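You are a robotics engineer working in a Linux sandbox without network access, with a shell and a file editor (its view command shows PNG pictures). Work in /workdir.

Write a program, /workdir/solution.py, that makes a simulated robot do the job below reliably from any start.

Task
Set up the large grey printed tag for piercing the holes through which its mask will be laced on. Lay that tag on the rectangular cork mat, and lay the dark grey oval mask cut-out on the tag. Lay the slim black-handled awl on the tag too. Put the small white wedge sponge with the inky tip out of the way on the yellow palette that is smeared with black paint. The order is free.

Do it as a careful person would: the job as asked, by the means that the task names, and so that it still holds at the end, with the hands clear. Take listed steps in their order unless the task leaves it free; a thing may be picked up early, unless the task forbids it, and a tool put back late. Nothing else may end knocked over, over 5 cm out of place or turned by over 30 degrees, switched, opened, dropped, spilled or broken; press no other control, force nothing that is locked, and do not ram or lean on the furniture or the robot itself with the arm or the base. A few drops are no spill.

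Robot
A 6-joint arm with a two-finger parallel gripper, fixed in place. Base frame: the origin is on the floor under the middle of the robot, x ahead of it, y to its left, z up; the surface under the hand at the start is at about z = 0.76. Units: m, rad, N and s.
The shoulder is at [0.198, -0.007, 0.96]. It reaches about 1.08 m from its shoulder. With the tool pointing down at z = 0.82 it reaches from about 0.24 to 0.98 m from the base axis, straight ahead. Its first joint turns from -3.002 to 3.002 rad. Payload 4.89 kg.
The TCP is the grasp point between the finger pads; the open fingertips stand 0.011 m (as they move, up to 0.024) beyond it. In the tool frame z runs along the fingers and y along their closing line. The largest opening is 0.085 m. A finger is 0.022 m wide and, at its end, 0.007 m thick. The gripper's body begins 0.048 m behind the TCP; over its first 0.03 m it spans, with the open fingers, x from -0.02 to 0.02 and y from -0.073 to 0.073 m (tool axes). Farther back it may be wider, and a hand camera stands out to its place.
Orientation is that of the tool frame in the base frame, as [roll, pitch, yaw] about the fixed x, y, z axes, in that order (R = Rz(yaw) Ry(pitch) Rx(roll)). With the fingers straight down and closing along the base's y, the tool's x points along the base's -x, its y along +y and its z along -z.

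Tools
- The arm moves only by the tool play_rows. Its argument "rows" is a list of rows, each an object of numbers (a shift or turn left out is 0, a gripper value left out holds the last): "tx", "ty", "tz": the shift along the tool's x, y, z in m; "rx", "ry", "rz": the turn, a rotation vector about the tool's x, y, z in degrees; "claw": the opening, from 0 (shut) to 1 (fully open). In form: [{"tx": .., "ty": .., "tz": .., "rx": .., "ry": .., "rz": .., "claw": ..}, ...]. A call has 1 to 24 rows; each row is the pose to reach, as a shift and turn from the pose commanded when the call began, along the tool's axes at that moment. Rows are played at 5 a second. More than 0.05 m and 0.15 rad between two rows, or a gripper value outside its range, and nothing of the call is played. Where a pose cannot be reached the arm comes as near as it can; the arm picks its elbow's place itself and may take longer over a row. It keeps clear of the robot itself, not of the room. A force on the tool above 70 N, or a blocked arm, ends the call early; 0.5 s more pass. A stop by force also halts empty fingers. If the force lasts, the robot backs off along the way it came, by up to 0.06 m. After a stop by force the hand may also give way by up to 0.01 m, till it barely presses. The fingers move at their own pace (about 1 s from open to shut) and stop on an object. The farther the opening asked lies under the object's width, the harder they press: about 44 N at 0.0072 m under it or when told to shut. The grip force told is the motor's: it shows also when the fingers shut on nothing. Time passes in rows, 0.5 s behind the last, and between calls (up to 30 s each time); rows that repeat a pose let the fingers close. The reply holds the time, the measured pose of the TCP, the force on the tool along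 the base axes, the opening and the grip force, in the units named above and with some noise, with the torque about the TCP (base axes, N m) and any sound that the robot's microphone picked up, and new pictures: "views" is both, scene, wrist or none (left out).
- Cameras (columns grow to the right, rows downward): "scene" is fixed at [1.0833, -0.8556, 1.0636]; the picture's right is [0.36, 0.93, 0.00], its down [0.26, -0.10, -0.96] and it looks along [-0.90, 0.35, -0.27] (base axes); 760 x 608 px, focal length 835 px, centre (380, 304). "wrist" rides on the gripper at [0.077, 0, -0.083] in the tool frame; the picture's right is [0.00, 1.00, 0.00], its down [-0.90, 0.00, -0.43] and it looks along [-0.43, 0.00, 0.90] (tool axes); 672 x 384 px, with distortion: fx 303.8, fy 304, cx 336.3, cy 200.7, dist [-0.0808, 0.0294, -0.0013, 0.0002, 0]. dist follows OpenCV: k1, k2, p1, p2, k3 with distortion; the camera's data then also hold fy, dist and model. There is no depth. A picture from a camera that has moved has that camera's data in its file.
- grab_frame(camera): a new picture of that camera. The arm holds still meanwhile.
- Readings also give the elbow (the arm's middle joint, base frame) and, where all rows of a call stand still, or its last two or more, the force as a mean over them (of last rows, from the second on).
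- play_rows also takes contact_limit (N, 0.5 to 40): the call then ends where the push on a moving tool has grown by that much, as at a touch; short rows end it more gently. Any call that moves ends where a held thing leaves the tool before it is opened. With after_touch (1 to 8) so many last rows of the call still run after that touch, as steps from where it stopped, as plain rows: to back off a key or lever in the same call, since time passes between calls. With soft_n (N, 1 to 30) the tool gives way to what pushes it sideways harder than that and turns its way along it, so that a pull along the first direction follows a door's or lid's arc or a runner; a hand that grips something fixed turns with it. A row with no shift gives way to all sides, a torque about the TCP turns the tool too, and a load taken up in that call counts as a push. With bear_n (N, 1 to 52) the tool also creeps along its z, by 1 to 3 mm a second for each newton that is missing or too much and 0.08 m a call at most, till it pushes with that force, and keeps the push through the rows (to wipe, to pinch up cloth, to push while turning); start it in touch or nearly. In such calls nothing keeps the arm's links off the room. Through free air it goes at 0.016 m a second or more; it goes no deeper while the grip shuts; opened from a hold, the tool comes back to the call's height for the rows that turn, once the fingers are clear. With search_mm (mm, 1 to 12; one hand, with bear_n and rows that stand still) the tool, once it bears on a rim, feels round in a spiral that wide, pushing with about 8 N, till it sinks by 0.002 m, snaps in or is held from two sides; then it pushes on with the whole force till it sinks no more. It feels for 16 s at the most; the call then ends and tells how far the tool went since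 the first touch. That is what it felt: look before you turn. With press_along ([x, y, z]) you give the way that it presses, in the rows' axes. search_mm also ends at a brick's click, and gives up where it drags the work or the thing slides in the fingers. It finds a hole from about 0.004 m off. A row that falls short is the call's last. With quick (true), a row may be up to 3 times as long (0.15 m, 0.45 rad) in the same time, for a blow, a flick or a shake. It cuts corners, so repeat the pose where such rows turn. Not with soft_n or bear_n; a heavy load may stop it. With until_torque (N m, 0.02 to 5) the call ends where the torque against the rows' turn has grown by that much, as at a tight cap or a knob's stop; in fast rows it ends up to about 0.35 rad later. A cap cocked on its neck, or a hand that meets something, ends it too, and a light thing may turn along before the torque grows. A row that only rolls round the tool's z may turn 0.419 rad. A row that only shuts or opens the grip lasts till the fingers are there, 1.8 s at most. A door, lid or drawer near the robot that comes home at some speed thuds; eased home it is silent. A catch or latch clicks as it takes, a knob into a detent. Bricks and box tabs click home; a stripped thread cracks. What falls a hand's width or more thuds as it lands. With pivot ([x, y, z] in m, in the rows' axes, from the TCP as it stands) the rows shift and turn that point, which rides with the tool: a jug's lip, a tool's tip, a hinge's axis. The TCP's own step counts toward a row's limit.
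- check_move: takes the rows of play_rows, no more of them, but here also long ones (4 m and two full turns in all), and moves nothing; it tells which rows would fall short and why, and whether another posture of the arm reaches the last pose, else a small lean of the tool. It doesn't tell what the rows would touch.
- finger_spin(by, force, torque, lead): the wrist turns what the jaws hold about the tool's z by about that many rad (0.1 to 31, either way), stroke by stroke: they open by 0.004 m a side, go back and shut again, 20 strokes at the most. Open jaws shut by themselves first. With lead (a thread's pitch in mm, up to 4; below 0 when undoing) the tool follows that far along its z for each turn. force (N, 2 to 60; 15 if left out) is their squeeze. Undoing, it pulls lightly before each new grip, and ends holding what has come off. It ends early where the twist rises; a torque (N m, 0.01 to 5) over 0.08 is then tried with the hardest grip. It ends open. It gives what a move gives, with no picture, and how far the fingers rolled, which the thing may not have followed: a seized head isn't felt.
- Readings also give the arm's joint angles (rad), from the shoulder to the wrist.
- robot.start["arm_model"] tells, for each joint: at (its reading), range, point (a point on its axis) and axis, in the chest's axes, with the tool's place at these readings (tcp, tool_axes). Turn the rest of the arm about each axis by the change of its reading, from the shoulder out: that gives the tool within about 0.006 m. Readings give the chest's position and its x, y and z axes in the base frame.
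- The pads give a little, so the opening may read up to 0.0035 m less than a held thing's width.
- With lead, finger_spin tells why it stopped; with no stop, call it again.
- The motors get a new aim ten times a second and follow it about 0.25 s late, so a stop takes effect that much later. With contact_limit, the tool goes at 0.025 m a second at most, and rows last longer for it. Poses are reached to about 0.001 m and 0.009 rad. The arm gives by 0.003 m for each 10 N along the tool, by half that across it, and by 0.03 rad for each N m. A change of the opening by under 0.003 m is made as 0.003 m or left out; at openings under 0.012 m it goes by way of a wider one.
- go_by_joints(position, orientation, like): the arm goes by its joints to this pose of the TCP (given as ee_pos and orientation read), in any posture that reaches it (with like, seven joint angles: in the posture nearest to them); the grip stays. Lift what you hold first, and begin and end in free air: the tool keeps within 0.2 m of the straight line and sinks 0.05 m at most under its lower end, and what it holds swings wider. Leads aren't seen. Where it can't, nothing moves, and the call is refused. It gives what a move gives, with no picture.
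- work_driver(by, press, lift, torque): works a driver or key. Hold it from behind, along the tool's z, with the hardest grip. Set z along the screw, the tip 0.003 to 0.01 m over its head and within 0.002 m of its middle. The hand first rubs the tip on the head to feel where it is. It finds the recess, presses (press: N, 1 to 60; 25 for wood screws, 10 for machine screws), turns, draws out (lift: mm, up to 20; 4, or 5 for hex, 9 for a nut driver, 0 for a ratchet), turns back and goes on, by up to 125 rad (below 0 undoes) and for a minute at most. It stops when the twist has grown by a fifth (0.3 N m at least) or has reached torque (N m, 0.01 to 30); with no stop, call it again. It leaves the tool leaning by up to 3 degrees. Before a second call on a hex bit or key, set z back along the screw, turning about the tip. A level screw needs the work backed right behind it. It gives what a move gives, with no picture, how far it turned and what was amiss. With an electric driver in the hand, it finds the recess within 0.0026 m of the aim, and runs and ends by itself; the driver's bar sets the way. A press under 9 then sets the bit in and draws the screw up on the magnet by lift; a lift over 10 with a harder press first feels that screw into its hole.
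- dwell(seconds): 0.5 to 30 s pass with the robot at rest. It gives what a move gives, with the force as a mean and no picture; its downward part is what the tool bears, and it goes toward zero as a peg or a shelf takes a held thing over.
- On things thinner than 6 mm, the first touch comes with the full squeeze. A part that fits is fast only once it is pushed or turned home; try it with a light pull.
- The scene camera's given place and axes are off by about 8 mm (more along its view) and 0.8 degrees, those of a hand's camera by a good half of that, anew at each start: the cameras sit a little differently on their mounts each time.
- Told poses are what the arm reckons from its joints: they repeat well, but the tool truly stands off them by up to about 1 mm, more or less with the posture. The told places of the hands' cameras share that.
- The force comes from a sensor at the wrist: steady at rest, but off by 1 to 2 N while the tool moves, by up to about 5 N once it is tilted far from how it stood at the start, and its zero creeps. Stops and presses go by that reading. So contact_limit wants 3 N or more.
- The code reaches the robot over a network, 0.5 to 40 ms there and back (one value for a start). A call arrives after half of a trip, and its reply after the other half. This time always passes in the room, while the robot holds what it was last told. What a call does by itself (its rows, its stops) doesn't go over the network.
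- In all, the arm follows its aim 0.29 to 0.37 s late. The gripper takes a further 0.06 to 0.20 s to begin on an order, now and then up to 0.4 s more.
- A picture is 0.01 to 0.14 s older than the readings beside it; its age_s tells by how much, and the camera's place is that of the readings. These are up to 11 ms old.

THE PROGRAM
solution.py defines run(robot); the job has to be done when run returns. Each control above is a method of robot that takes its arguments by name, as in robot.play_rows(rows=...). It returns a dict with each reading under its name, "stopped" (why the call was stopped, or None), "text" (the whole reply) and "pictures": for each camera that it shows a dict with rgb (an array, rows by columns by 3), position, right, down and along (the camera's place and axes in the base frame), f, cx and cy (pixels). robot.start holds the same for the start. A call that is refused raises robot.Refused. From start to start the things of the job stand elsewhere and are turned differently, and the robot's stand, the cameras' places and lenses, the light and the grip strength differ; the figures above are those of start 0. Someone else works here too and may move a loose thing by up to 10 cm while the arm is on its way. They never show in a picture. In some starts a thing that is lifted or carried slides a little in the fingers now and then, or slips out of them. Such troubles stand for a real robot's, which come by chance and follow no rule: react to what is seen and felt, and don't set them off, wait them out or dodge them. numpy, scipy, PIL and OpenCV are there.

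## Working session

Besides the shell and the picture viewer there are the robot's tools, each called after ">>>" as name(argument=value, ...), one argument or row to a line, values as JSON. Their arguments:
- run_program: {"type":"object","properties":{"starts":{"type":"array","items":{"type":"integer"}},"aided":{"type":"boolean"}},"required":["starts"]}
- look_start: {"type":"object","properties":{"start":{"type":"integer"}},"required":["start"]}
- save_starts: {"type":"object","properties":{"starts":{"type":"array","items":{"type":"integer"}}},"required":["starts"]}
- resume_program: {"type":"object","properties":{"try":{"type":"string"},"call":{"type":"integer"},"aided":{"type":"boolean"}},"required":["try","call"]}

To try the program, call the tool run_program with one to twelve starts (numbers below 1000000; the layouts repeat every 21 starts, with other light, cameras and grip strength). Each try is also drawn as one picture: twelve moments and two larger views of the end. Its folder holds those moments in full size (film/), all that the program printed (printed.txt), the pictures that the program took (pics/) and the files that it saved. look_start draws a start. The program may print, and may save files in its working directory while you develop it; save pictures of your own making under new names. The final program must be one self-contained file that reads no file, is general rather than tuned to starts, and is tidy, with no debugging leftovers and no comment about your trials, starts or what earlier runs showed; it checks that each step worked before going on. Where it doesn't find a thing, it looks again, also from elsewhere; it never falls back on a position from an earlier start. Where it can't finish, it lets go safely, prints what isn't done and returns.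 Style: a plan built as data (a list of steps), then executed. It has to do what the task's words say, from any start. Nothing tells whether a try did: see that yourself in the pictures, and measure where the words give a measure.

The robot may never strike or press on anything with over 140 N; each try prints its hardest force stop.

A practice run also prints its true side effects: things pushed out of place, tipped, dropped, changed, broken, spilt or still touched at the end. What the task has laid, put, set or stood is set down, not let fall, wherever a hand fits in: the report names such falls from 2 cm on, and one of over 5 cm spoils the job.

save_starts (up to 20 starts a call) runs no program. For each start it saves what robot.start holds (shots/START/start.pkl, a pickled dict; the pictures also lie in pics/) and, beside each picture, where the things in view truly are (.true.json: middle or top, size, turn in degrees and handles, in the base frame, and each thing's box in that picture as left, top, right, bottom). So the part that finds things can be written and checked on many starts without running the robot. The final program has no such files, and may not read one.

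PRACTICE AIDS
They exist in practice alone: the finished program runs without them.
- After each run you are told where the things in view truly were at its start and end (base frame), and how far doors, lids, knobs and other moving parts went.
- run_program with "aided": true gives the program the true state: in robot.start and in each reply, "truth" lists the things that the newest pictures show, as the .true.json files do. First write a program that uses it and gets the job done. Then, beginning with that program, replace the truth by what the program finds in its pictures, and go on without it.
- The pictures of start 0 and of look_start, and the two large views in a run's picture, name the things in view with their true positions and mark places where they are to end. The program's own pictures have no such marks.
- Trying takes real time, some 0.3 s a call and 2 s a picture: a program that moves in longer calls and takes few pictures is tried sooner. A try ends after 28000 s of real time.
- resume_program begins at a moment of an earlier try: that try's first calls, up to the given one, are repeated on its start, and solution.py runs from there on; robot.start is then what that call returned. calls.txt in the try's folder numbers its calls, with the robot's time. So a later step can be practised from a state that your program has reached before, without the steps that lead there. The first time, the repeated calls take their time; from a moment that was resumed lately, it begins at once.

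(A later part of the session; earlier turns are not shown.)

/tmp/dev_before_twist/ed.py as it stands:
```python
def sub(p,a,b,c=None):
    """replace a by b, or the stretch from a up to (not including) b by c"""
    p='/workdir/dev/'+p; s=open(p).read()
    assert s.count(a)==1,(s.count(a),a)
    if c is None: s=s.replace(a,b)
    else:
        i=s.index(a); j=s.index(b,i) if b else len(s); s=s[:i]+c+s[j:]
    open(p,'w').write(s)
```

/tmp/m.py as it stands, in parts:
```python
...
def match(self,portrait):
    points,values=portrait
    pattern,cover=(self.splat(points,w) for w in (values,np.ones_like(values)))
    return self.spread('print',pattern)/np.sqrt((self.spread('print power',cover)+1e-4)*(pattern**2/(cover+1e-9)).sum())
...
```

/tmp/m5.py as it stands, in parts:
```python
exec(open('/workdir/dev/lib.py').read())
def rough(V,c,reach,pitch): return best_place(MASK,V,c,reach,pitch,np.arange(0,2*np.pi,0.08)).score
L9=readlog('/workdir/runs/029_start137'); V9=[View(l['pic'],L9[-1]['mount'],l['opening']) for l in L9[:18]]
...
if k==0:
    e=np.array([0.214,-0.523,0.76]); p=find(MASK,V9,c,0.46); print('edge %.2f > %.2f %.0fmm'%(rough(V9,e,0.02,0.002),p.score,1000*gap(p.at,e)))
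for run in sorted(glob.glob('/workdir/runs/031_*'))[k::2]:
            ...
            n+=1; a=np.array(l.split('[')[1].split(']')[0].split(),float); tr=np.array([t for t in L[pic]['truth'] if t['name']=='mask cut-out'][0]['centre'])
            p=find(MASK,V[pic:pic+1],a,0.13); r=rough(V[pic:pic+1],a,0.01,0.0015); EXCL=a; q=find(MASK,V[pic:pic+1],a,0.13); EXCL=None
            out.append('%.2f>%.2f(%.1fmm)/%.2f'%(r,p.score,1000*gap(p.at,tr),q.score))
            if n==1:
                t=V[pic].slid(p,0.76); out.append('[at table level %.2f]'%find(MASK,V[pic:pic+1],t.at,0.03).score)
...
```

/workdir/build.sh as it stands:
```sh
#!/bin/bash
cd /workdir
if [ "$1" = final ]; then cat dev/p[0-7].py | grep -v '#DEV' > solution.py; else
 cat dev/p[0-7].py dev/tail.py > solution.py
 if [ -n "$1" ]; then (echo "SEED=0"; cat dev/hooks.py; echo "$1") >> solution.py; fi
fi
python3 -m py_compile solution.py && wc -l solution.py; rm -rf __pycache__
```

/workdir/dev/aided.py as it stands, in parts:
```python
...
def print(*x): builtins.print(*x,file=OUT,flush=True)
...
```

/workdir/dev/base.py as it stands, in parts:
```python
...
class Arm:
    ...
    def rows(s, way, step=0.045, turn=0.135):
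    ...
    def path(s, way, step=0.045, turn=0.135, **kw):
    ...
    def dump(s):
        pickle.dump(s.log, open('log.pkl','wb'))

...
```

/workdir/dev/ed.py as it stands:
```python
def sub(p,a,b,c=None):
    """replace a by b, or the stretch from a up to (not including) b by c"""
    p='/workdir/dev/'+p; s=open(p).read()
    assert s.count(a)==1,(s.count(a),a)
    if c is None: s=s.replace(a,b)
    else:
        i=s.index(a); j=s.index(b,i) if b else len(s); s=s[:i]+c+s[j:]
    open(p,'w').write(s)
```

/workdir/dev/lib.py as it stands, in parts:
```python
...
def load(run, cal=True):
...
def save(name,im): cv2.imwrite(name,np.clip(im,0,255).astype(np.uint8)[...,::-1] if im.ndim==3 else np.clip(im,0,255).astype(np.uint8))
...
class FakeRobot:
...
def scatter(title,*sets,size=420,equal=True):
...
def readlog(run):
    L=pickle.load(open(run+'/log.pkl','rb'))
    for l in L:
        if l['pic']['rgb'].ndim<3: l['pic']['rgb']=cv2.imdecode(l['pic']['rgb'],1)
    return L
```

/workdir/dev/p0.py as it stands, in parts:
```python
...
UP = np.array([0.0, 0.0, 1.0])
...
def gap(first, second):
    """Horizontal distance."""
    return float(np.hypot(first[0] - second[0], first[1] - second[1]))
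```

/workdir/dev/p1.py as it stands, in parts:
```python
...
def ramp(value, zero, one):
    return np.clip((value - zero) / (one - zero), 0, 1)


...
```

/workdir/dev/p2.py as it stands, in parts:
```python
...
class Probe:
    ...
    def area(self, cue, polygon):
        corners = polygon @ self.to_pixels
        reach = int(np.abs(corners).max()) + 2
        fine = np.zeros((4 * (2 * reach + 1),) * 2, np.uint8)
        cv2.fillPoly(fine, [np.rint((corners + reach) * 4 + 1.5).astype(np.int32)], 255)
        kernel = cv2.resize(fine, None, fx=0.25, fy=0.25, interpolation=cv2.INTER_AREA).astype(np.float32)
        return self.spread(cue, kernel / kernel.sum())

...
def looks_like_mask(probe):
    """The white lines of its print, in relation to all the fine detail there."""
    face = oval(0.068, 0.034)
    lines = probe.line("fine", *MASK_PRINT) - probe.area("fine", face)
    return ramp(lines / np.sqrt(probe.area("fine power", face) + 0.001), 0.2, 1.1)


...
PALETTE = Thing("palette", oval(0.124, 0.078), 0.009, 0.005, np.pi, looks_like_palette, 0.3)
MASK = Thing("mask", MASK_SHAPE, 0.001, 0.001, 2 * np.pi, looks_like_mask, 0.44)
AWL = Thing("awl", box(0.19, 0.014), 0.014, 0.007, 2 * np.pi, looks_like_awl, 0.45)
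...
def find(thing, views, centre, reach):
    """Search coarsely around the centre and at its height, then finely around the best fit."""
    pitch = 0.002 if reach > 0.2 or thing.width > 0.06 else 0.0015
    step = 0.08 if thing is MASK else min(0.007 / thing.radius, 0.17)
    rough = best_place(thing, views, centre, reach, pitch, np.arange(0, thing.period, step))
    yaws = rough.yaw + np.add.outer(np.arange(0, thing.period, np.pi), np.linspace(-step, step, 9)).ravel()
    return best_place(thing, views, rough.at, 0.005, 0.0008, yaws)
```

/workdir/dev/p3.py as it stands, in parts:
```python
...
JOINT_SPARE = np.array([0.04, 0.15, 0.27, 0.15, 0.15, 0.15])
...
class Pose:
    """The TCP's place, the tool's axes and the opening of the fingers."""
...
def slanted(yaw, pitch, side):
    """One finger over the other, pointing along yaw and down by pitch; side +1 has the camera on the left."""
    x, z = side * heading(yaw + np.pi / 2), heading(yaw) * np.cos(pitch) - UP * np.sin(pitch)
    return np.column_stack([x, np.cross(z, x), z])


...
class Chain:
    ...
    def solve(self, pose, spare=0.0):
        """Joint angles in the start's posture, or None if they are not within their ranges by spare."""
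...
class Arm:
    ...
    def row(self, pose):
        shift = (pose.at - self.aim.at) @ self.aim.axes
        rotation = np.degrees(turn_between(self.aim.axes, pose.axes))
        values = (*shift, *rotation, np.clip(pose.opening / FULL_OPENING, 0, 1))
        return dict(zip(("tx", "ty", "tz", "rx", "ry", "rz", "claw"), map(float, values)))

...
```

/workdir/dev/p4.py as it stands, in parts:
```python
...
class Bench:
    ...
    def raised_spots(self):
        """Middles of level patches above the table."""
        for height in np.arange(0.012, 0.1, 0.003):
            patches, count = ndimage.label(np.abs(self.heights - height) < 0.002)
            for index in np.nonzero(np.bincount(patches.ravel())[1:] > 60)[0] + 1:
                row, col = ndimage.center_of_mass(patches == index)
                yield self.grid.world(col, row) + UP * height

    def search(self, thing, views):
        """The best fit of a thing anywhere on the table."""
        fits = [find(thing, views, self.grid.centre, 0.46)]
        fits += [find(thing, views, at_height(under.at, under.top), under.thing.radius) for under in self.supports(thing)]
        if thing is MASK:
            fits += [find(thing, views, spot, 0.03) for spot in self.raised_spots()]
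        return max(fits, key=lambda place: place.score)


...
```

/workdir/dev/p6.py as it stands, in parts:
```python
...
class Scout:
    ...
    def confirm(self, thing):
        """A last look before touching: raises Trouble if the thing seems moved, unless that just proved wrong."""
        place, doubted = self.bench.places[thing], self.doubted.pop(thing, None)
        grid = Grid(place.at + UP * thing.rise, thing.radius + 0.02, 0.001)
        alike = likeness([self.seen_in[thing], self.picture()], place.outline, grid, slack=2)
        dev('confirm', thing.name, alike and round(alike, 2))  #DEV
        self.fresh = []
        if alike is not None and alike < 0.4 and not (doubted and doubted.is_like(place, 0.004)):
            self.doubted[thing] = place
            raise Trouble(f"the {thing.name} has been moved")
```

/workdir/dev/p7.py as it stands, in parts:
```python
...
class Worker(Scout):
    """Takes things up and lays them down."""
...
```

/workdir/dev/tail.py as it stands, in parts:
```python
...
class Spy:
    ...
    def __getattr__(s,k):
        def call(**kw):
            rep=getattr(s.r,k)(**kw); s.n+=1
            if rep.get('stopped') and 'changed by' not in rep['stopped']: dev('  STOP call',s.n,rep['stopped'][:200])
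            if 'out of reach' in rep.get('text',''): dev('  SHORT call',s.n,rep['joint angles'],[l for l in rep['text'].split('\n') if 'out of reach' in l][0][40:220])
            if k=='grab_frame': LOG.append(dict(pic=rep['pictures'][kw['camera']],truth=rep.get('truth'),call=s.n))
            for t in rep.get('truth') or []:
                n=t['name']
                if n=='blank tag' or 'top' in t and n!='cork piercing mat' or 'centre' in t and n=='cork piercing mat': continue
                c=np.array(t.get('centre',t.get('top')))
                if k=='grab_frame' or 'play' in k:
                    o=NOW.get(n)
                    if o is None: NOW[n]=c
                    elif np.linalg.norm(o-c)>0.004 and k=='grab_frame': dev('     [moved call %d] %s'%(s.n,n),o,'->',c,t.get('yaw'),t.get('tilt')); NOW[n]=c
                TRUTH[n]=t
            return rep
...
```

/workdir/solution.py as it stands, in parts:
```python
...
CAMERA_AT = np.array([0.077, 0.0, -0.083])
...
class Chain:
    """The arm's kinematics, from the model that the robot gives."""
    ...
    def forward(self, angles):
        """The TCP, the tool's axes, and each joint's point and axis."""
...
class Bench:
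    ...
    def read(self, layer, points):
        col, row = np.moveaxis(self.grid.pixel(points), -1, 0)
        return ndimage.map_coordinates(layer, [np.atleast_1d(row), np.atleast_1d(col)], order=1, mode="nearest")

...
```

```bash
cd /workdir; python3 - <<'EOF'
import sys; sys.path.insert(0,'/workdir/dev')
from ed import sub
sub('p2.py','''    pitch = 0.002 if reach > 0.2 or thing.width > 0.06 else 0.0015
    step = 0.08 if thing is MASK else min(0.007 / thing.radius, 0.17)
''','''    pitch = 0.002 if reach > 0.2 or thing.width > 0.06 else 0.0015
    step = min(0.007 / thing.radius, 0.17)
    if thing is MASK:
        pitch, step = 0.7 * pitch, 0.07
''')
sub('p2.py','''    return ramp(lines / np.sqrt(probe.area("fine power", face) + 0.001), 0.2, 1.1)''','''    return ramp(lines / np.sqrt(probe.area("fine power", face) + 0.003), 0.2, 1.1)''')
EOF
sed -i 's/np.arange(0,2\*np.pi,0.08)/np.arange(0,2*np.pi,0.07)/; s/a,0.01,0.0015/a,0.01,0.00105/; s/e,0.02,0.002/e,0.02,0.0014/' /tmp/m5.py
sed -i "s|            if n==1:|            IM+=[crop(V[pic:pic+1],x,0.05,0.0005) for x in (p,q)]\n            if n==1:|; s|^k=int|IM=[]; k=int|" /tmp/m5.py; echo "save('/tmp/a%d.png'%k,tile(IM,6))" >> /tmp/m5.py
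time (python3 /tmp/m5.py 0 & python3 /tmp/m5.py 1 > /tmp/m2.txt; wait; cat /tmp/m2.txt)
```

```text
edge 0.88 > 0.99 0mm
138 0.78(2) 0.70(2) 0.28(2) 0.23(1) false 0.16 roller 0.11 | 0.80>0.94(1.2mm)/0.18 [at table level 0.13] 0.69>0.83(2.4mm)/0.21
140 0.85(1) 0.54(1) 0.41(2) 0.29(7) false 0.18 roller 0.12 | 0.78>0.94(0.4mm)/0.18 [at table level 0.13] 0.76>0.86(0.1mm)/0.19
142 0.91(1) 0.77(0) 0.30(2) 0.15(4) false 0.18 roller 0.11 | 0.76>0.98(0.9mm)/0.19 [at table level 0.16] 0.87>0.93(0.6mm)/0.17
144 0.91(1) 0.62(1) 0.53(1) 0.19(5) false 0.18 roller 0.12 | 0.81>0.98(0.5mm)/0.19 [at table level 0.14] 0.71>0.82(1.2mm)/0.20
139 0.87(0) 0.53(1) 0.48(1) 0.12(0) false 0.16 roller 0.09 | 0.79>0.95(0.6mm)/0.22 [at table level 0.12] 0.72>0.82(1.2mm)/0.18
141 0.82(1) 0.75(1) 0.35(2) 0.21(1) false 0.16 roller 0.11 | 0.79>0.94(0.2mm)/0.20 [at table level 0.12] 0.76>0.84(0.3mm)/0.20
143 0.90(0) 0.58(1) 0.45(1) 0.23(5) false 0.18 roller 0.15 | 0.85>1.00(0.7mm)/0.17 [at table level 0.16] 0.84>0.89(0.9mm)/0.19
145 0.94(1) 0.78(1) 0.47(2) 0.23(4) false 0.19 roller 0.12 | 0.82>0.99(1.0mm)/0.17 [at table level 0.12] 0.76>0.90(0.5mm)/0.18
real	1m44.049s
user	3m11.996s
sys	0m3.538s
```

View /tmp/a1.png

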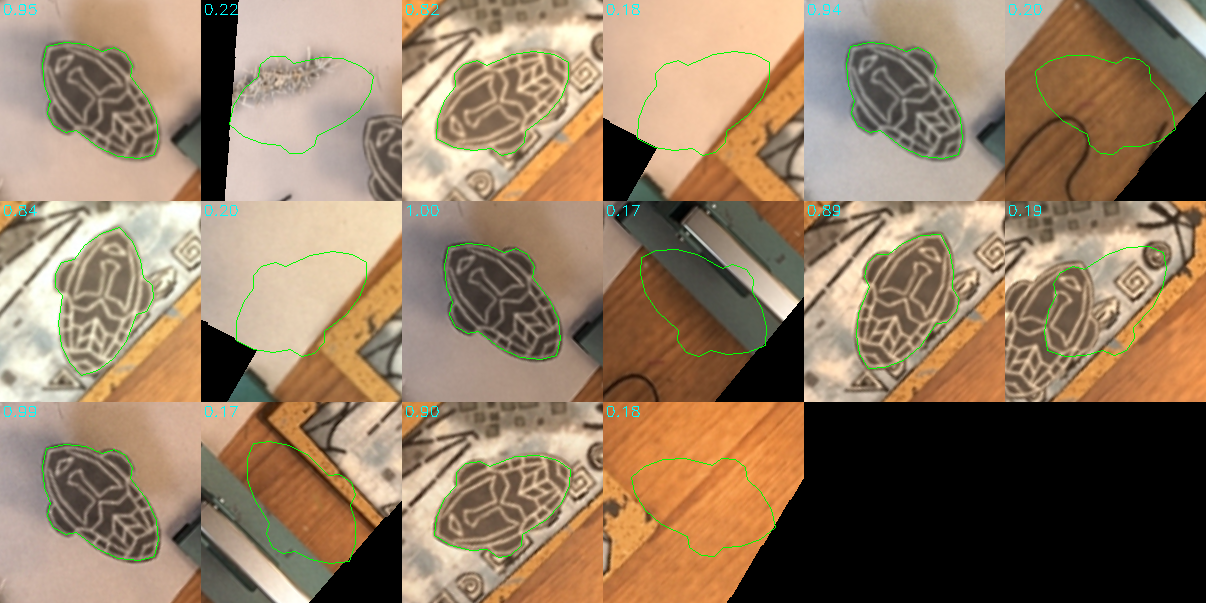

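```bash
cd /workdir; python3 - <<'EOF'
import sys; sys.path.insert(0,'/workdir/dev')
from ed import sub
sub('p2.py','looks_like_mask, 0.44)','looks_like_mask, 0.4)')
sub('p4.py','''            fits += [find(thing, views, spot, 0.03) for spot in self.raised_spots()]''','''            fits += [find(thing, views, spot - UP * lower, 0.03) for spot in self.raised_spots() for lower in (0, 0.002)]''')
sub('p6.py','alike < 0.4 and','alike < 0.3 and')
sub('tail.py',"if 'out of reach' in rep.get('text',''):","if 'out of reach' in rep.get('text','') or 'short' in rep.get('text',''):")
sub('tail.py',"[l for l in rep['text'].split('\\n') if 'out of reach' in l][0][40:220])","rep['text'][:400].replace('\\n',' | '))")
EOF
./build.sh "RESUME=137"; sed -n 165,232p runs/026_start137/out.txt | cut -c1-170
```

```text
1694 solution.py
confirm mask 0.93
   push F 0.2 z 0.7858
   push F 5.7 z 0.7856
   push F 6.5 z 0.7855
     [moved call 233] mask cut-out [ 0.317 -0.566  0.761] -> [ 0.207 -0.543  0.761] -101.0 0
  pic 61
  spot mask 0.45 [ 0.2092 -0.5428  0.7602] -14 err 2mm
  pic 62
  spot mask 0.35 [ 0.2072 -0.5424  0.7612] -9 err 1mm
  pic 63
  spot mask 0.42 [ 0.209  -0.5434  0.7612] -12 err 2mm
  pic 64
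  spot mask 0.36 [ 0.2088 -0.5435  0.7612] -9 err 2mm
  pic 65
  pic 66
  pic 67
  pic 68
  pic 69
  pic 70
  pic 71
  pic 72
  pic 73
  pic 74
  pic 75
  pic 76
  pic 77
  pic 78
  pic 79
  pic 80
  pic 81
  pic 82
  survey mat 0.84 [ 0.7708 -0.6505  0.7602] 45 err 1mm
  survey palette 0.72 [ 0.4076 -0.7949  0.7602] 0 err 1mm
  survey tag 0.77 [ 0.7736 -0.6545  0.7682] 47 err 1mm
  survey mask 0.48 [ 0.2092 -0.5433  0.7602] -12 err 2mm
  survey awl 0.76 [ 0.2627 -0.6205  0.7602] 173 err 11mm
  survey sponge 0.80 [ 0.4094 -0.7865  0.7692] -177 err 8mm
  spot mask 0.35 [ 0.2077 -0.5433  0.7602] -12 err 1mm
slide cost 0.1 effort 0.1 to [ 0.212 -0.524] twist 0 stretches 1 F 6.0
  spot awl 0.75 [ 0.2619 -0.619   0.7602] 171 err 11mm
  pic 83
confirm mask 0.91
   push F 0.7 z 0.7856
   push F 4.8 z 0.7854
   push F 3.9 z 0.7854
     [moved call 287] mask cut-out [ 0.207 -0.543  0.761] -> [ 0.212 -0.527  0.761] -101.0 0
  pic 84
  spot mask 0.38 [ 0.2141 -0.5267  0.7602] -12 err 2mm
slide cost 0.0 effort 0.0 to [ 0.215 -0.522] twist 0 stretches 1 F 6.0
  spot awl 0.70 [ 0.2642 -0.6197  0.7602] -8 err 13mm
  pic 85
confirm mask 0.92
   push F 1.0 z 0.7857
   push F 5.2 z 0.7856
   push F 5.1 z 0.7855
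     [moved call 298] mask cut-out [ 0.212 -0.527  0.761] -> [ 0.214 -0.523  0.761] -101.0 0
  pic 86
  spot mask 0.39 [ 0.2159 -0.5233  0.7602] -12 err 2mm
plan mask room 0.0140 cost 0.0140 bite 618 -0.025 -1 lay -43
  pic 87
confirm mask 0.91
TROUBLE the arm fell short
  pic 88
  spot tag 0.78 [ 0.7736 -0.6545  0.7682] 47 err 1mm
  pic 89
  spot mask 0.37 [ 0.2152 -0.5233  0.7602] -12 err 1mm
plan mask room 0.0140 cost 0.0140 bite 618 -0.025 -1 lay -43
  pic 90
```

>>> resume_program(
  try="026_start137",
  call=233,
  aided=true,
)

```text
start 137: the program ran to its end; ended at 1149 s after 194 calls; force stops 1, the hardest at 70 N; side effects: none; picture: runs/032_start137/film.png
truly, at the start (base frame, m): printed tag middle [0.526, -0.552, 0.761], turned -137.0 degrees; cork piercing mat top [0.771, -0.65, 0.768], turned -135.0 degrees; mask cut-out middle [0.53, -0.7, 0.804], turned -135.0 degrees; awl middle [0.287, -0.574, 0.767], turned -116.0 degrees; wedge sponge middle [0.336, -0.623, 0.767]; paint palette middle [0.406, -0.796, 0.765], turned -135.0 degrees; painted sheet middle [0.644, -0.319, 0.76], its own corners [[0.623, -0.2, 0.76], [0.524, -0.299, 0.76], [0.664, -0.439, 0.761], [0.763, -0.34, 0.76]], 100% lying open; rubber stamp middle [0.884, -0.106, 0.799], turned -45.0 degrees; leaf stencil middle [0.626, -0.401, 0.761], its own corners [[0.636, -0.268, 0.761], [0.519, -0.32, 0.761], [0.615, -0.535, 0.76], [0.732, -0.482, 0.761]], 100% lying open; gel plate middle [0.842, -0.247, 0.766], turned -135.0 degrees; elastic offcut middle [0.713, -0.402, 0.761]; small glue bottle middle [0.745, -0.403, 0.768], turned -66.0 degrees
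truly, at the end (base frame, m): printed tag middle [0.774, -0.654, 0.769], turned -43.0 degrees; cork piercing mat top [0.771, -0.651, 0.768], turned -135.0 degrees; mask cut-out middle [0.211, -0.525, 0.761], turned -101.0 degrees; awl middle [0.762, -0.658, 0.776], turned -132.0 degrees; wedge sponge middle [0.401, -0.787, 0.775]; paint palette middle [0.407, -0.796, 0.765], turned -135.0 degrees; coffee mug middle [0.329, -0.747, 0.81], turned -127.0 degrees; plastic spatula middle [0.346, -0.801, 0.764], turned -135.0 degrees; plastic cup middle [0.289, -0.856, 0.797], turned -135.0 degrees; rinse jar middle [0.351, -0.894, 0.813], turned -135.0 degrees; plastic card middle [0.399, -0.823, 0.767], turned -135.0 degrees; long eyelash yarn middle [0.444, -0.768, 0.761]; cord offcut middle [0.445, -0.736, 0.761]; short eyelash yarn middle [0.433, -0.664, 0.761]; computer mouse middle [0.212, -0.796, 0.773], turned -135.0 degrees; thread spool middle [0.528, -0.698, 0.782], turned -135.0 degrees
truly, parts that move: rubber roller turns from 0 (shut) to 360 (open) degrees: -0 at the start, -0 to -0 on the way, -0 at the end; punch lever turns from 0 (shut) to 24 (open) degrees: -0 at the start, -0 to -0 on the way, -0 at the end; ink pad lid turns from 0 (shut) to 180 (open) degrees: 180 at the start, 180 to 180 on the way, 180 at the end; binder clip handle turns from 0 (shut) to 32 (open) degrees: -0 at the start, -0 to -0 on the way, -0 at the end; water spray trigger turns from 0 (shut) to 20 (open) degrees: -0 at the start, -0 to -0 on the way, -0 at the end
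Not done: lay the mask on the tag (the arm fell short).
```

```bash
cd /workdir; ls runs | tail -3; cut -c1-420 runs/032_start137/out.txt | head -70
```

```text
031_start144
031_start145
032_start137
table 0.7602 [ 0.0043  0.0023 -0.0011  0.0003  0.0029  0.0107]
  survey mat 0.93 [ 0.7711 -0.6502  0.7602] 45 err 1mm
  survey palette 0.43 [ 0.4099 -0.7942  0.7602] 0 err 3mm
  survey tag 0.76 [ 0.7731 -0.6534  0.7682] 47 err 1mm
  survey mask 0.97 [ 0.2071 -0.5428  0.7602] -11 err 0mm
  survey awl 0.81 [ 0.2631 -0.6242  0.7602] 173 err 11mm
  survey sponge 0.70 [ 0.4092 -0.7868  0.7692] -170 err 8mm
== lay the sponge on the palette  t=689.0
  pic 18
  spot palette 0.72 [ 0.4071 -0.7942  0.7602] 0 err 2mm
  spot sponge 0.80 [ 0.4092 -0.7868  0.7692] -177 err 8mm
overhang sponge -0.0234
== lay the tag on the mat  t=723.0
  pic 19
  spot mat 0.81 [ 0.7711 -0.651   0.7602] 45 err 0mm
  spot tag 0.77 [ 0.7739 -0.6546  0.7682] 47 err 1mm
overhang tag -0.0061
== lay the mask on the tag  t=737.0
  spot tag 0.77 [ 0.7739 -0.6546  0.7682] 47 err 1mm
  pic 20
  spot mask 0.98 [ 0.2063 -0.5428  0.7602] -11 err 1mm
slide cost 0.1 effort 0.1 to [ 0.21  -0.523] twist 0 stretches 1 F 6.0
  pic 21
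  spot awl 0.72 [ 0.2624 -0.6204  0.7602] 173 err 11mm
  pic 22
confirm mask 0.9
   push F 1.1 z 0.7856
   push F 5.4 z 0.7853
   push F 3.9 z 0.7854
     [moved call 63] mask cut-out [ 0.207 -0.543  0.761] -> [ 0.211 -0.525  0.761] -101.0 0
  pic 23
  spot mask 0.99 [ 0.2112 -0.5253  0.7602] -11 err 0mm
plan mask room 0.0140 cost 0.0137 bite 619 -0.019 -1 lay -43
  pic 24
confirm mask 0.89
  SHORT call 66 [-1.412, 0.813, 0.0, 2.494, 4.238, 1.857, -1.367] time_s: 796.5 | ee_pos: [0.2022, -0.4734, 0.8072] | orientation: [-2.182, -0.002, 2.949] | contact_force: [0.2, 0.6, 0.1] | moment: [-0.03, 0.01, -0.02] | opening: 0.0276 | finger_force: 0.2 | joint angles: [-1.412, 0.813, 0.0, 2.494, 4.238, 1.857, -1.367] | elbow: [0.116, -0.304, 1.2518] | out of reach, approached as far as the arm can: row 3 (row 3: 
  SHORT call 67 [-1.412, 0.815, 0.0, 2.494, 4.239, 1.857, -1.367] time_s: 797.4 | ee_pos: [0.2022, -0.4734, 0.8063] | orientation: [-2.182, -0.002, 2.949] | contact_force: [0.3, 0.3, 0.0] | moment: [-0.01, 0.02, -0.04] | opening: 0.0276 | finger_force: 0.0 | joint angles: [-1.412, 0.815, 0.0, 2.494, 4.239, 1.857, -1.367] | elbow: [0.1161, -0.3042, 1.2511] | out of reach, approached as far as the arm can: row 1 (row 1
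TROUBLE the arm fell short
  pic 25
  spot tag 0.77 [ 0.7731 -0.6538  0.7682] 47 err 1mm
  pic 26
  spot mask 0.99 [ 0.2101 -0.5245  0.7602] -11 err 1mm
plan mask room 0.0140 cost 0.0137 bite 619 -0.019 -1 lay -43
  pic 27
confirm mask 0.88
  SHORT call 79 [-1.414, 0.813, 0.0, 2.499, 4.245, 1.861, -1.365] time_s: 832.2 | ee_pos: [0.2009, -0.4716, 0.8075] | orientation: [-2.18, -0.001, 2.946] | contact_force: [0.4, 0.3, 0.2] | moment: [0.04, 0.02, -0.04] | opening: 0.0283 | finger_force: 0.1 | joint angles: [-1.414, 0.813, 0.0, 2.499, 4.245, 1.861, -1.365] | elbow: [0.1151, -0.3041, 1.2519] | out of reach, approached as far as the arm can: row 3 (row 3: 
  SHORT call 80 [-1.414, 0.813, 0.0, 2.499, 4.245, 1.861, -1.365] time_s: 833.1 | ee_pos: [0.2009, -0.4716, 0.8077] | orientation: [-2.18, -0.001, 2.946] | contact_force: [0.3, 0.5, 0.2] | moment: [0.01, 0.02, -0.03] | opening: 0.0283 | finger_force: 0.2 | joint angles: [-1.414, 0.813, 0.0, 2.499, 4.245, 1.861, -1.365] | elbow: [0.1151, -0.3041, 1.2519] | out of reach, approached as far as the arm can: row 1 (row 1: 
TROUBLE the arm fell short
  pic 28
  spot tag 0.77 [ 0.7739 -0.6546  0.7682] 47 err 1mm
  pic 29
  spot mask 0.99 [ 0.2101 -0.5245  0.7602] -11 err 1mm
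plan mask room 0.0140 cost 0.0137 bite 619 -0.019 -1 lay -43
  pic 30
confirm mask 0.91
  SHORT call 92 [-1.408, 0.81, 0.0, 2.498, 4.236, 1.868, -1.36] time_s: 868.5 | ee_pos: [0.2015, -0.4713, 0.8076] | orientation: [-2.182, -0.004, 2.943] | contact_force: [0.7, 0.6, -0.1] | moment: [-0.06, 0.03, -0.06] | opening: 0.0271 | finger_force: 0.1 | joint angles: [-1.408, 0.81, 0.0, 2.498, 4.236, 1.868, -1.36] | elbow: [0.117, -0.303, 1.2531] | out of reach, approached as far as the arm can: row 3 (row 3: the
  SHORT call 93 [-1.408, 0.812, 0.0, 2.498, 4.238, 1.866, -1.36] time_s: 869.3 | ee_pos: [0.2014, -0.4714, 0.8075] | orientation: [-2.182, -0.004, 2.943] | contact_force: [0.0, 0.5, -0.1] | moment: [-0.05, -0.02, 0.03] | opening: 0.0271 | finger_force: 0.1 | joint angles: [-1.408, 0.812, 0.0, 2.498, 4.238, 1.866, -1.36] | elbow: [0.117, -0.303, 1.2531] | out of reach, approached as far as the arm can: row 1 (row 1: t
TROUBLE the arm fell short
  pic 31
  spot tag 0.77 [ 0.7731 -0.6538  0.7682] 47 err 1mm
  pic 32
  spot mask 1.00 [ 0.2101 -0.5245  0.7602] -12 err 1mm
plan mask room 0.0140 cost 0.0137 bite 618 -0.019 -1 lay -43
  pic 33
confirm mask 0.9
  SHORT call 105 [-1.401, 0.817, 0.0, 2.494, 4.238, 1.878, -1.346] time_s: 904.4 | ee_pos: [0.2021, -0.4714, 0.806] | orientation: [-2.18, 0.002, 2.93] | contact_force: [0.6, 0.2, 0.1] | moment: [0.01, 0.01, -0.08] | opening: 0.0276 | finger_force: 0.1 | joint angles: [-1.401, 0.817, 0.0, 2.494, 4.238, 1.878, -1.346] | elbow: [0.1191, -0.3042, 1.2509] | out of reach, approached as far as the arm can: row 3 (row 3: th
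  SHORT call 106 [-1.401, 0.82, 0.0, 2.492, 4.239, 1.878, -1.346] time_s: 905.3 | ee_pos: [0.2019, -0.4714, 0.8051] | orientation: [-2.18, 0.002, 2.93] | contact_force: [0.6, 0.2, 0.3] | moment: [0.03, 0.01, -0.07] | opening: 0.0276 | finger_force: 0.0 | joint angles: [-1.401, 0.82, 0.0, 2.492, 4.239, 1.878, -1.346] | elbow: [0.119, -0.305, 1.2499] | out of reach, approached as far as the arm can: row 1 (row 1: the a
TROUBLE the arm fell short
  pic 34
  spot tag 0.77 [ 0.7731 -0.6538  0.7682] 47 err 1mm
```

```bash
cd /workdir; grep -m2 "SHORT" runs/032_start137/out.txt | cut -c300-600; grep -n "STOP\|TROUBLE" runs/032_start137/out.txt | cut -c1-200; ls runs/032_start137/film | head -20; python3 - <<'EOF'
import pickle
s=pickle.load(open('/workdir/shots/11/start.pkl','rb')); print(s['arm_model'])
EOF
```

```text
, 4.238, 1.857, -1.367] | elbow: [0.116, -0.304, 1.2518] | out of reach, approached as far as the arm can: row 3 (row 3: the arm would meet the robot's body; short by 0.007 m and 0.0 ra
, 4.239, 1.857, -1.367] | elbow: [0.1161, -0.3042, 1.2511] | out of reach, approached as far as the arm can: row 1 (row 1: the arm would meet the robot's body; short by 0.004 m and 0.0 
38:TROUBLE the arm fell short
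48:TROUBLE the arm fell short
58:TROUBLE the arm fell short
68:TROUBLE the arm fell short
78:TROUBLE the arm fell short
88:TROUBLE the arm fell short
98:TROUBLE the arm fell short
108:TROUBLE the arm fell short
118:TROUBLE the arm fell short
00_0s.png
01_24s.png
02_73s.png
03_134s.png
04_173s.png
05_237s.png
06_347s.png
07_442s.png
08_566s.png
09_723s.png
10_1015s.png
11_1149s.png
{'at': [-1.1856, -0.14015, 0.0, 1.91253, 1.77221, 1.57254, -1.1856], 'range': [[-2.96706, 2.96706], [-1.65806, 1.95477], [0.0, 0.0], [0.03491, 2.86234], [-1.15192, 4.76475], [-2.96706, 2.96706], [-3.05433, 3.05433]], 'point': [[0.06, 0.0, 0.0], [0.1879, 0.0519, 0.0], [0.1879, 0.0519, 0.0], [0.0442, 0.0577, 0.4208], [0.1885, -0.2982, 0.3424], [0.3062, -0.2505, 0.3424], [0.3436, -0.3433, 0.2424]], 'axis': [[0.0, 0.0, 1.0], [0.9267, 0.3758, 0.0], [0.0, 0.0, 0.0], [0.9267, 0.3758, 0.0], [-0.9267, -0.3758, 0.0], [-0.3758, 0.9267, 0.0], [-0.0015, -0.0006, -1.0]], 'slides': [False, False, False, False, False, False, False], 'tcp': [0.3434, -0.3434, 0.1004], 'tool_axes': [[-1.0, -0.0001, 0.0015], [-0.0001, 1.0, -0.0006], [-0.0015, -0.0006, -1.0]]}
```

```bash
cd /workdir; cat > /tmp/a.py <<'EOF'
exec(open('/workdir/dev/lib.py').read())
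c=Chain(FakeRobot(137).start)
for q in ([-1.412, 0.813, 2.494, 4.238, 1.857, -1.367],[-1.401, 0.82, 2.492, 4.239, 1.878, -1.346]):
    t,a,p,ax=c.forward(np.array(q)); print(np.round(t,3)); print(np.round(p,3)); print(np.round(t+a@CAMERA_AT,3))
EOF
python3 /tmp/a.py; cat runs/024_start133/solution.py | tail -40; head -c 1500 runs/024_start133/printed.txt
```

```text
[ 0.203 -0.473  0.807]
[[ 0.06   0.     0.96 ]
 [ 0.196  0.022  0.96 ]
 [ 0.116 -0.304  1.252]
 [ 0.106 -0.24   0.865]
 [ 0.231 -0.22   0.865]
 [ 0.225 -0.359  0.888]]
[ 0.14  -0.392  0.855]
[ 0.203 -0.471  0.805]
[[ 0.06   0.     0.96 ]
 [ 0.196  0.024  0.96 ]
 [ 0.12  -0.305  1.25 ]
 [ 0.108 -0.239  0.863]
 [ 0.234 -0.218  0.863]
 [ 0.227 -0.357  0.886]]
[ 0.142 -0.389  0.852]
        finally: del arm.move
    _travel(self,goal)
Scout.travel=travel
_explore=Scout.explore
def explore(self):
    _explore(self)
    if SHOVE:
        p=self.bench.places[TAG]; r=rng(self)
        while 1:
            sh=heading(r.uniform(0,6.28))*r.uniform(0.05,0.11); a=r.uniform(-1,1)*SHOVE
            q=Place(TAG,p.at+sh,p.yaw+a)
            if not self.bench.taken(q.filled(),TAG).any(): break
        dev('TEST shove',np.round(sh,3),round(np.degrees(a)))
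        first=standing(p.at,downward(p.yaw+np.pi/2),[0.08],p.at[2])
        if not self.arm.chain.reaches(first): first=standing(p.at,downward(p.yaw-np.pi/2),[0.08],p.at[2])
        self.travel(first.moved(UP*0.06)); self.touch_down(first); o=self.arm.aim.moved(-UP*0.004)
        self.arm.move(o,Pose(o.at+sh,turn(UP*a)@o.axes,o.opening),stride=0.004,swing=0.03); self.arm.move(self.arm.aim.moved(UP*0.07))
Scout.explore=explore

import re
def run(robot):
    w=Worker(robot); a=w.arm; c=a.chain; w.centre[2]=0.76
    r=np.random.default_rng(0); out=[]
    q0=np.array(robot.start['joint angles'])[c.real]
    while len(out)<700:
        at=np.array([r.uniform(-0.05,0.6),r.uniform(-0.75,-0.2),r.uniform(0.77,1.0)])
        if r.random()<0.6: axes=slanted(r.uniform(0,6.28),r.uniform(0.6,1.1),r.choice([-1,1]))
        else: axes=leaning(r.uniform(0,6.28),r.uniform(-18,18),r.uniform(-36,36))
        q=c.solve(Pose(at,axes,0.03),JOINT_SPARE)
        if q is None: continue
        qs=[q0+(q-q0)*k/16 for k in range(1,17)]; rows=[]; last=np.zeros(3)
        for x in qs:
            p=Pose(*c.forward(x)[:2],0.03); row=a.row(p); v=np.array([row[k] for k in ('rx','ry','rz')]); n=np.linalg.norm(v)
            alt=v*(n-360)/max(n,1e-9)
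            if np.linalg.norm(alt-last)<np.linalg.norm(v-last): v=alt
            last=v; row.update(rx=float(v[0]),ry=float(v[1]),rz=float(v[2])); rows.append(row)
        try: t=robot.check_move(rows=rows)['text']
        except robot.Refused as e: t='REF '+str(e)
        out.append((np.array(qs),t))
    pickle.dump((robot.start,out),open('probe.pkl','wb'))
```

View /workdir/runs/032_start137/film/10_1015s.png

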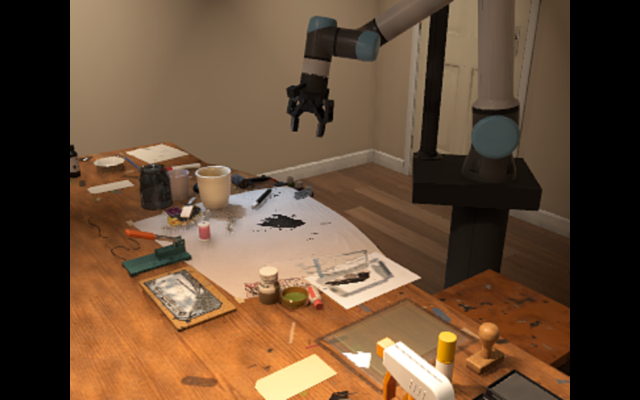

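```bash
cd /workdir; ls runs/024_start133; cat > /tmp/a.py <<'EOF'
exec(open('/workdir/dev/lib.py').read())
st,out=pickle.load(open('/workdir/runs/024_start133/probe.pkl','rb')); c=Chain(st)
ok=[];bad=[]
import re
for qs,t in out:
    if qs[:,0].min()<-1.85: continue
    if 'every row' in t:
        ok+=[c.forward(q)[2][3] for q in qs[8:]]
    else:
        m=re.search(r'row (\d+)',t); k=int(m[1])-1 if m else -1; P=c.forward(qs[k])[2]; bad.append(P[3]); print(np.round(P[3],3),np.round(P[4],3),np.round(qs[k],2),t[:110])
ok=np.array(ok);bad=np.array(bad+[[0.106,-0.24,0.865]])
r=lambda P:np.column_stack([np.hypot(P[:,0]-0.06,P[:,1]),P[:,2]])
save('/tmp/a.png',np.hstack([scatter('xy',(ok[ok[:,2]<0.95][:,:2],(0,0,255)),(bad[:,:2],(255,0,0)),size=600),scatter('rz',(r(ok),(0,0,255)),(r(bad),(255,0,0)),size=600)]))
EOF
python3 /tmp/a.py | head -40
```

```text
calls.txt
film.png
out.txt
printed.txt
probe.pkl
solution.py
```

View /tmp/a.png

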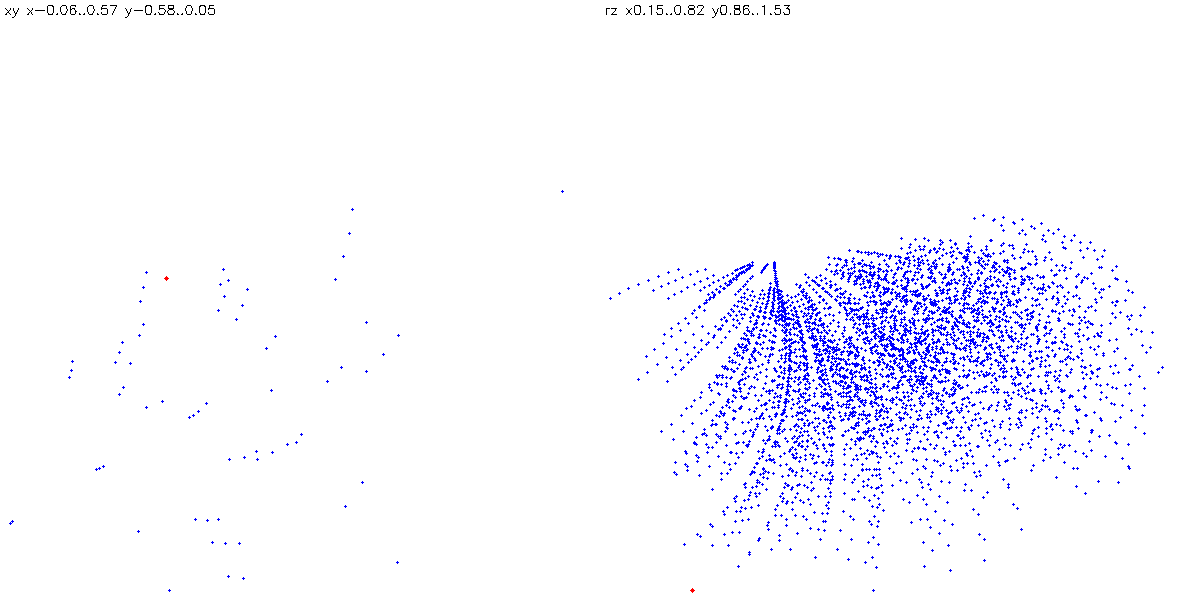

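```bash
cd /workdir; cat > /tmp/probe.py <<'EOF'
def run(robot):
    w=Worker(robot); a=w.arm; c=a.chain; w.centre[2]=0.76
    r=np.random.default_rng(0); out=[]
    q0=np.array(robot.start['joint angles'])[c.real]
    while len(out)<500:
        at=np.array([r.uniform(0.0,0.6),r.uniform(-0.65,-0.15),r.uniform(0.75,0.83)])
        yaw=r.uniform(0,6.28)
        q=c.solve(Pose(at,slanted(yaw,r.uniform(0.58,0.75),r.choice([-1,1])),0.03),JOINT_SPARE)
        if q is None: continue
        P=c.forward(q)[2]
        if min(gap(P[3],c.base),gap(P[4],c.base))>0.33 or P[3,2]>1.0: continue
        qs=[q0+(q-q0)*k/16 for k in range(1,17)]; rows=[]; last=np.zeros(3)
        for x in qs:
            p=Pose(*c.forward(x)[:2],0.03); row=a.row(p); v=np.array([row[k] for k in ('rx','ry','rz')]); n=np.linalg.norm(v)
            alt=v*(n-360)/max(n,1e-9)
            if np.linalg.norm(alt-last)<np.linalg.norm(v-last): v=alt
            last=v; row.update(rx=float(v[0]),ry=float(v[1]),rz=float(v[2])); rows.append(row)
        try: t=robot.check_move(rows=rows)['text']
        except robot.Refused as e: t='REF '+str(e)
        out.append((np.array(qs),t))
    pickle.dump((robot.start,out),open('probe.pkl','wb'))
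EOF
./build.sh "$(cat /tmp/probe.py)"
```

```text
1714 solution.py
```

>>> run_program(
  starts=[137],
  aided=true,
)

```text
start 137: the program ran to its end; ended at 15 s after 500 calls; force stops 0; side effects: none; picture: runs/033_start137/film.png
truly, at the start (base frame, m): printed tag middle [0.526, -0.552, 0.761], turned -137.0 degrees; cork piercing mat top [0.771, -0.65, 0.768], turned -135.0 degrees; mask cut-out middle [0.53, -0.7, 0.804], turned -135.0 degrees; awl middle [0.287, -0.574, 0.767], turned -116.0 degrees; wedge sponge middle [0.336, -0.623, 0.767]; paint palette middle [0.406, -0.796, 0.765], turned -135.0 degrees; painted sheet middle [0.644, -0.319, 0.76], its own corners [[0.623, -0.2, 0.76], [0.524, -0.299, 0.76], [0.664, -0.439, 0.761], [0.763, -0.34, 0.76]], 100% lying open; rubber stamp middle [0.884, -0.106, 0.799], turned -45.0 degrees; leaf stencil middle [0.626, -0.401, 0.761], its own corners [[0.636, -0.268, 0.761], [0.519, -0.32, 0.761], [0.615, -0.535, 0.76], [0.732, -0.482, 0.761]], 100% lying open; gel plate middle [0.842, -0.247, 0.766], turned -135.0 degrees; elastic offcut middle [0.713, -0.402, 0.761]; small glue bottle middle [0.745, -0.403, 0.768], turned -66.0 degrees
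truly, at the end (base frame, m): printed tag middle [0.526, -0.552, 0.761], turned -137.0 degrees; cork piercing mat top [0.771, -0.65, 0.768], turned -135.0 degrees; mask cut-out middle [0.53, -0.7, 0.804], turned -135.0 degrees; awl middle [0.287, -0.574, 0.767], turned -116.0 degrees; wedge sponge middle [0.336, -0.623, 0.767]; paint palette middle [0.406, -0.796, 0.765], turned -135.0 degrees; painted sheet middle [0.644, -0.319, 0.76], its own corners [[0.623, -0.2, 0.76], [0.524, -0.299, 0.76], [0.664, -0.439, 0.761], [0.763, -0.34, 0.76]], 100% lying open; rubber stamp middle [0.884, -0.106, 0.799], turned -45.0 degrees; leaf stencil middle [0.626, -0.401, 0.761], its own corners [[0.636, -0.268, 0.761], [0.519, -0.32, 0.761], [0.615, -0.535, 0.76], [0.732, -0.482, 0.761]], 100% lying open; gel plate middle [0.842, -0.247, 0.766], turned -135.0 degrees; elastic offcut middle [0.713, -0.402, 0.761]; small glue bottle middle [0.745, -0.403, 0.768], turned -66.0 degrees
```

```bash
cd /workdir; cat > /tmp/a.py <<'EOF'
exec(open('/workdir/dev/lib.py').read())
st,out=pickle.load(open('/workdir/runs/033_start137/probe.pkl','rb')); c=Chain(st)
ok=[];bad=[]
import re,collections
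why=collections.Counter()
for qs,t in out:
    P=c.forward(qs[-1])[2]
    if 'every row' in t: ok.append(P[3])
    else:
        why[re.sub(r'[0-9.]+','N',t)[:140]]+=1
        rows=[int(x) for x in re.findall(r'row (\d+)',t)]
        (bad if 16 in rows or not rows else ok).append(P[3])
print(why.most_common(5),len(ok),len(bad))
ok=np.array(ok);bad=np.array(bad+[[0.106,-0.24,0.865]])
r=lambda P:np.column_stack([np.hypot(P[:,0],P[:,1]),P[:,2]])
print(np.round(np.column_stack([bad,r(bad)[:,0],np.hypot(bad[:,0]-0.06,bad[:,1])])[np.argsort(-r(bad)[:,0])][:12],3))
save('/tmp/a.png',np.hstack([scatter('xy',(ok[:,:2],(0,0,255)),(bad[:,:2],(255,0,0)),size=600),scatter('rz',(r(ok),(0,0,255)),(r(bad),(255,0,0)),size=600)]))
EOF
python3 /tmp/a.py | head -40
```

```text
[("would fall short: row N (row N: the arm would meet the robot's body; short by N m and N rad; no clear posture reaches the last pose from her", 28), ("would fall short: row N, N (row N: the arm would meet the robot's body; short by N m and N rad; no clear posture reaches the last pose from ", 24), ("would fall short: row N, N, N (row N: the arm would meet the robot's body; short by N m and N rad; no clear posture reaches the last pose fr", 10), ("would fall short: row N, N, N, N (row N: the arm would meet the robot's body; short by N m and N rad; no clear posture reaches the last pose", 6), ("would fall short: row N, N, N, N, N (row N: the arm would meet the robot's body; short by N m and N rad; no clear posture reaches the last p", 1)] 472 28
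[[ 0.1   -0.325  0.971  0.34   0.328]
 [ 0.17  -0.267  0.828  0.316  0.289]
 [ 0.168 -0.265  0.837  0.313  0.286]
 [ 0.177 -0.248  0.833  0.304  0.274]
 [ 0.203 -0.226  0.835  0.303  0.267]
 [ 0.17  -0.251  0.824  0.303  0.274]
 [ 0.18  -0.237  0.852  0.298  0.266]
 [ 0.179 -0.236  0.847  0.296  0.264]
 [ 0.181 -0.229  0.839  0.292  0.259]
 [ 0.174 -0.234  0.845  0.292  0.26 ]
 [ 0.153 -0.245  0.856  0.289  0.262]
 [ 0.208 -0.196  0.825  0.286  0.246]]
```

View /tmp/a.png

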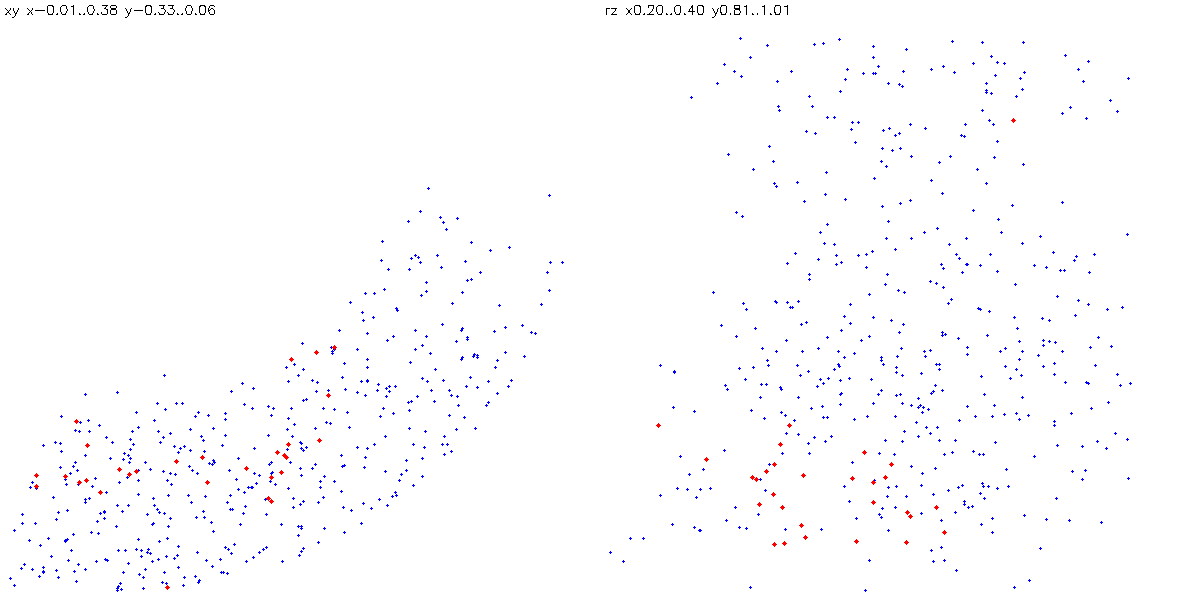

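```bash
cd /workdir; cat > /tmp/a.py <<'EOF'
exec(open('/workdir/dev/lib.py').read())
st,out=pickle.load(open('/workdir/runs/033_start137/probe.pkl','rb')); c=Chain(st)
import re
R=[]
for qs,t in out:
    P=c.forward(qs[-1])[2]; m=re.match(r'would fall short: row ([0-9, ]+)',t)
    R.append((gap(P[3],c.base),P[3,2],bool(m and '16' in m[1]),*P[3,:2]))
R=np.array(R); bad=R[:,2]>0
print(bad.sum())
for r0,z0 in ((0.3,0.875),(0.3,0.885),(0.31,0.89),(0.32,0.9)):
    veto=(R[:,0]<r0)&(R[:,1]<z0); print(r0,z0,'missed',(bad&~veto).sum(),'needless',(veto&~bad).sum())
print(np.round(R[bad&((R[:,0]>0.29)|(R[:,1]>0.87))],3))
# what normal work needs
for run in sorted(glob.glob('/workdir/runs/031_*')):
    L=readlog(run); c=Chain(FakeRobot(int(run[-3:])).start); o=[]
    for l in L:
        q=c.solve(Pose(l['pos']-UP*0.08,l['rot'],0.03))
        if q is not None:
            P=c.forward(q)[2][3]
            if P[2]<0.95: o.append((round(gap(P,c.base),2),round(P[2],2)))
    print(run[-3:],np.array(o).tolist())
EOF
python3 /tmp/a.py | head -40
```

```text
69
0.3 0.875 missed 14 needless 87
0.3 0.885 missed 14 needless 119
0.31 0.89 missed 14 needless 161
0.32 0.9 missed 14 needless 209
[[ 0.328  0.971  1.     0.1   -0.325]
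 [ 0.281  0.963  1.     0.053 -0.28 ]
 [ 0.263  0.984  1.     0.012 -0.258]
 [ 0.281  0.984  1.     0.124 -0.274]
 [ 0.274  0.989  1.     0.07  -0.274]
 [ 0.308  0.975  1.     0.145 -0.296]
 [ 0.247  0.993  1.     0.04  -0.246]
 [ 0.25   0.979  1.     0.115 -0.243]
 [ 0.254  0.988  1.     0.068 -0.254]
 [ 0.269  0.968  1.     0.162 -0.249]
 [ 0.33   0.973  1.     0.189 -0.303]
 [ 0.296  0.966  1.     0.167 -0.276]
 [ 0.293  0.97   1.    -0.002 -0.287]
 [ 0.255  0.967  1.     0.212 -0.205]]
138 [[0.28, 0.93], [0.57, 0.87], [0.43, 0.89], [0.74, 0.91]]
139 [[0.36, 0.94], [0.62, 0.86], [0.47, 0.88], [0.78, 0.94]]
140 [[0.26, 0.91], [0.57, 0.87], [0.43, 0.88], [0.74, 0.91]]
141 [[0.38, 0.92], [0.67, 0.86], [0.53, 0.88], [0.79, 0.89]]
142 [[0.57, 0.86], [0.4, 0.88], [0.72, 0.93]]
143 [[0.29, 0.93], [0.57, 0.86], [0.43, 0.89], [0.74, 0.91]]
144 [[0.31, 0.94], [0.57, 0.87], [0.41, 0.88], [0.73, 0.94]]
145 [[0.29, 0.93], [0.57, 0.86], [0.43, 0.88], [0.73, 0.94]]
```

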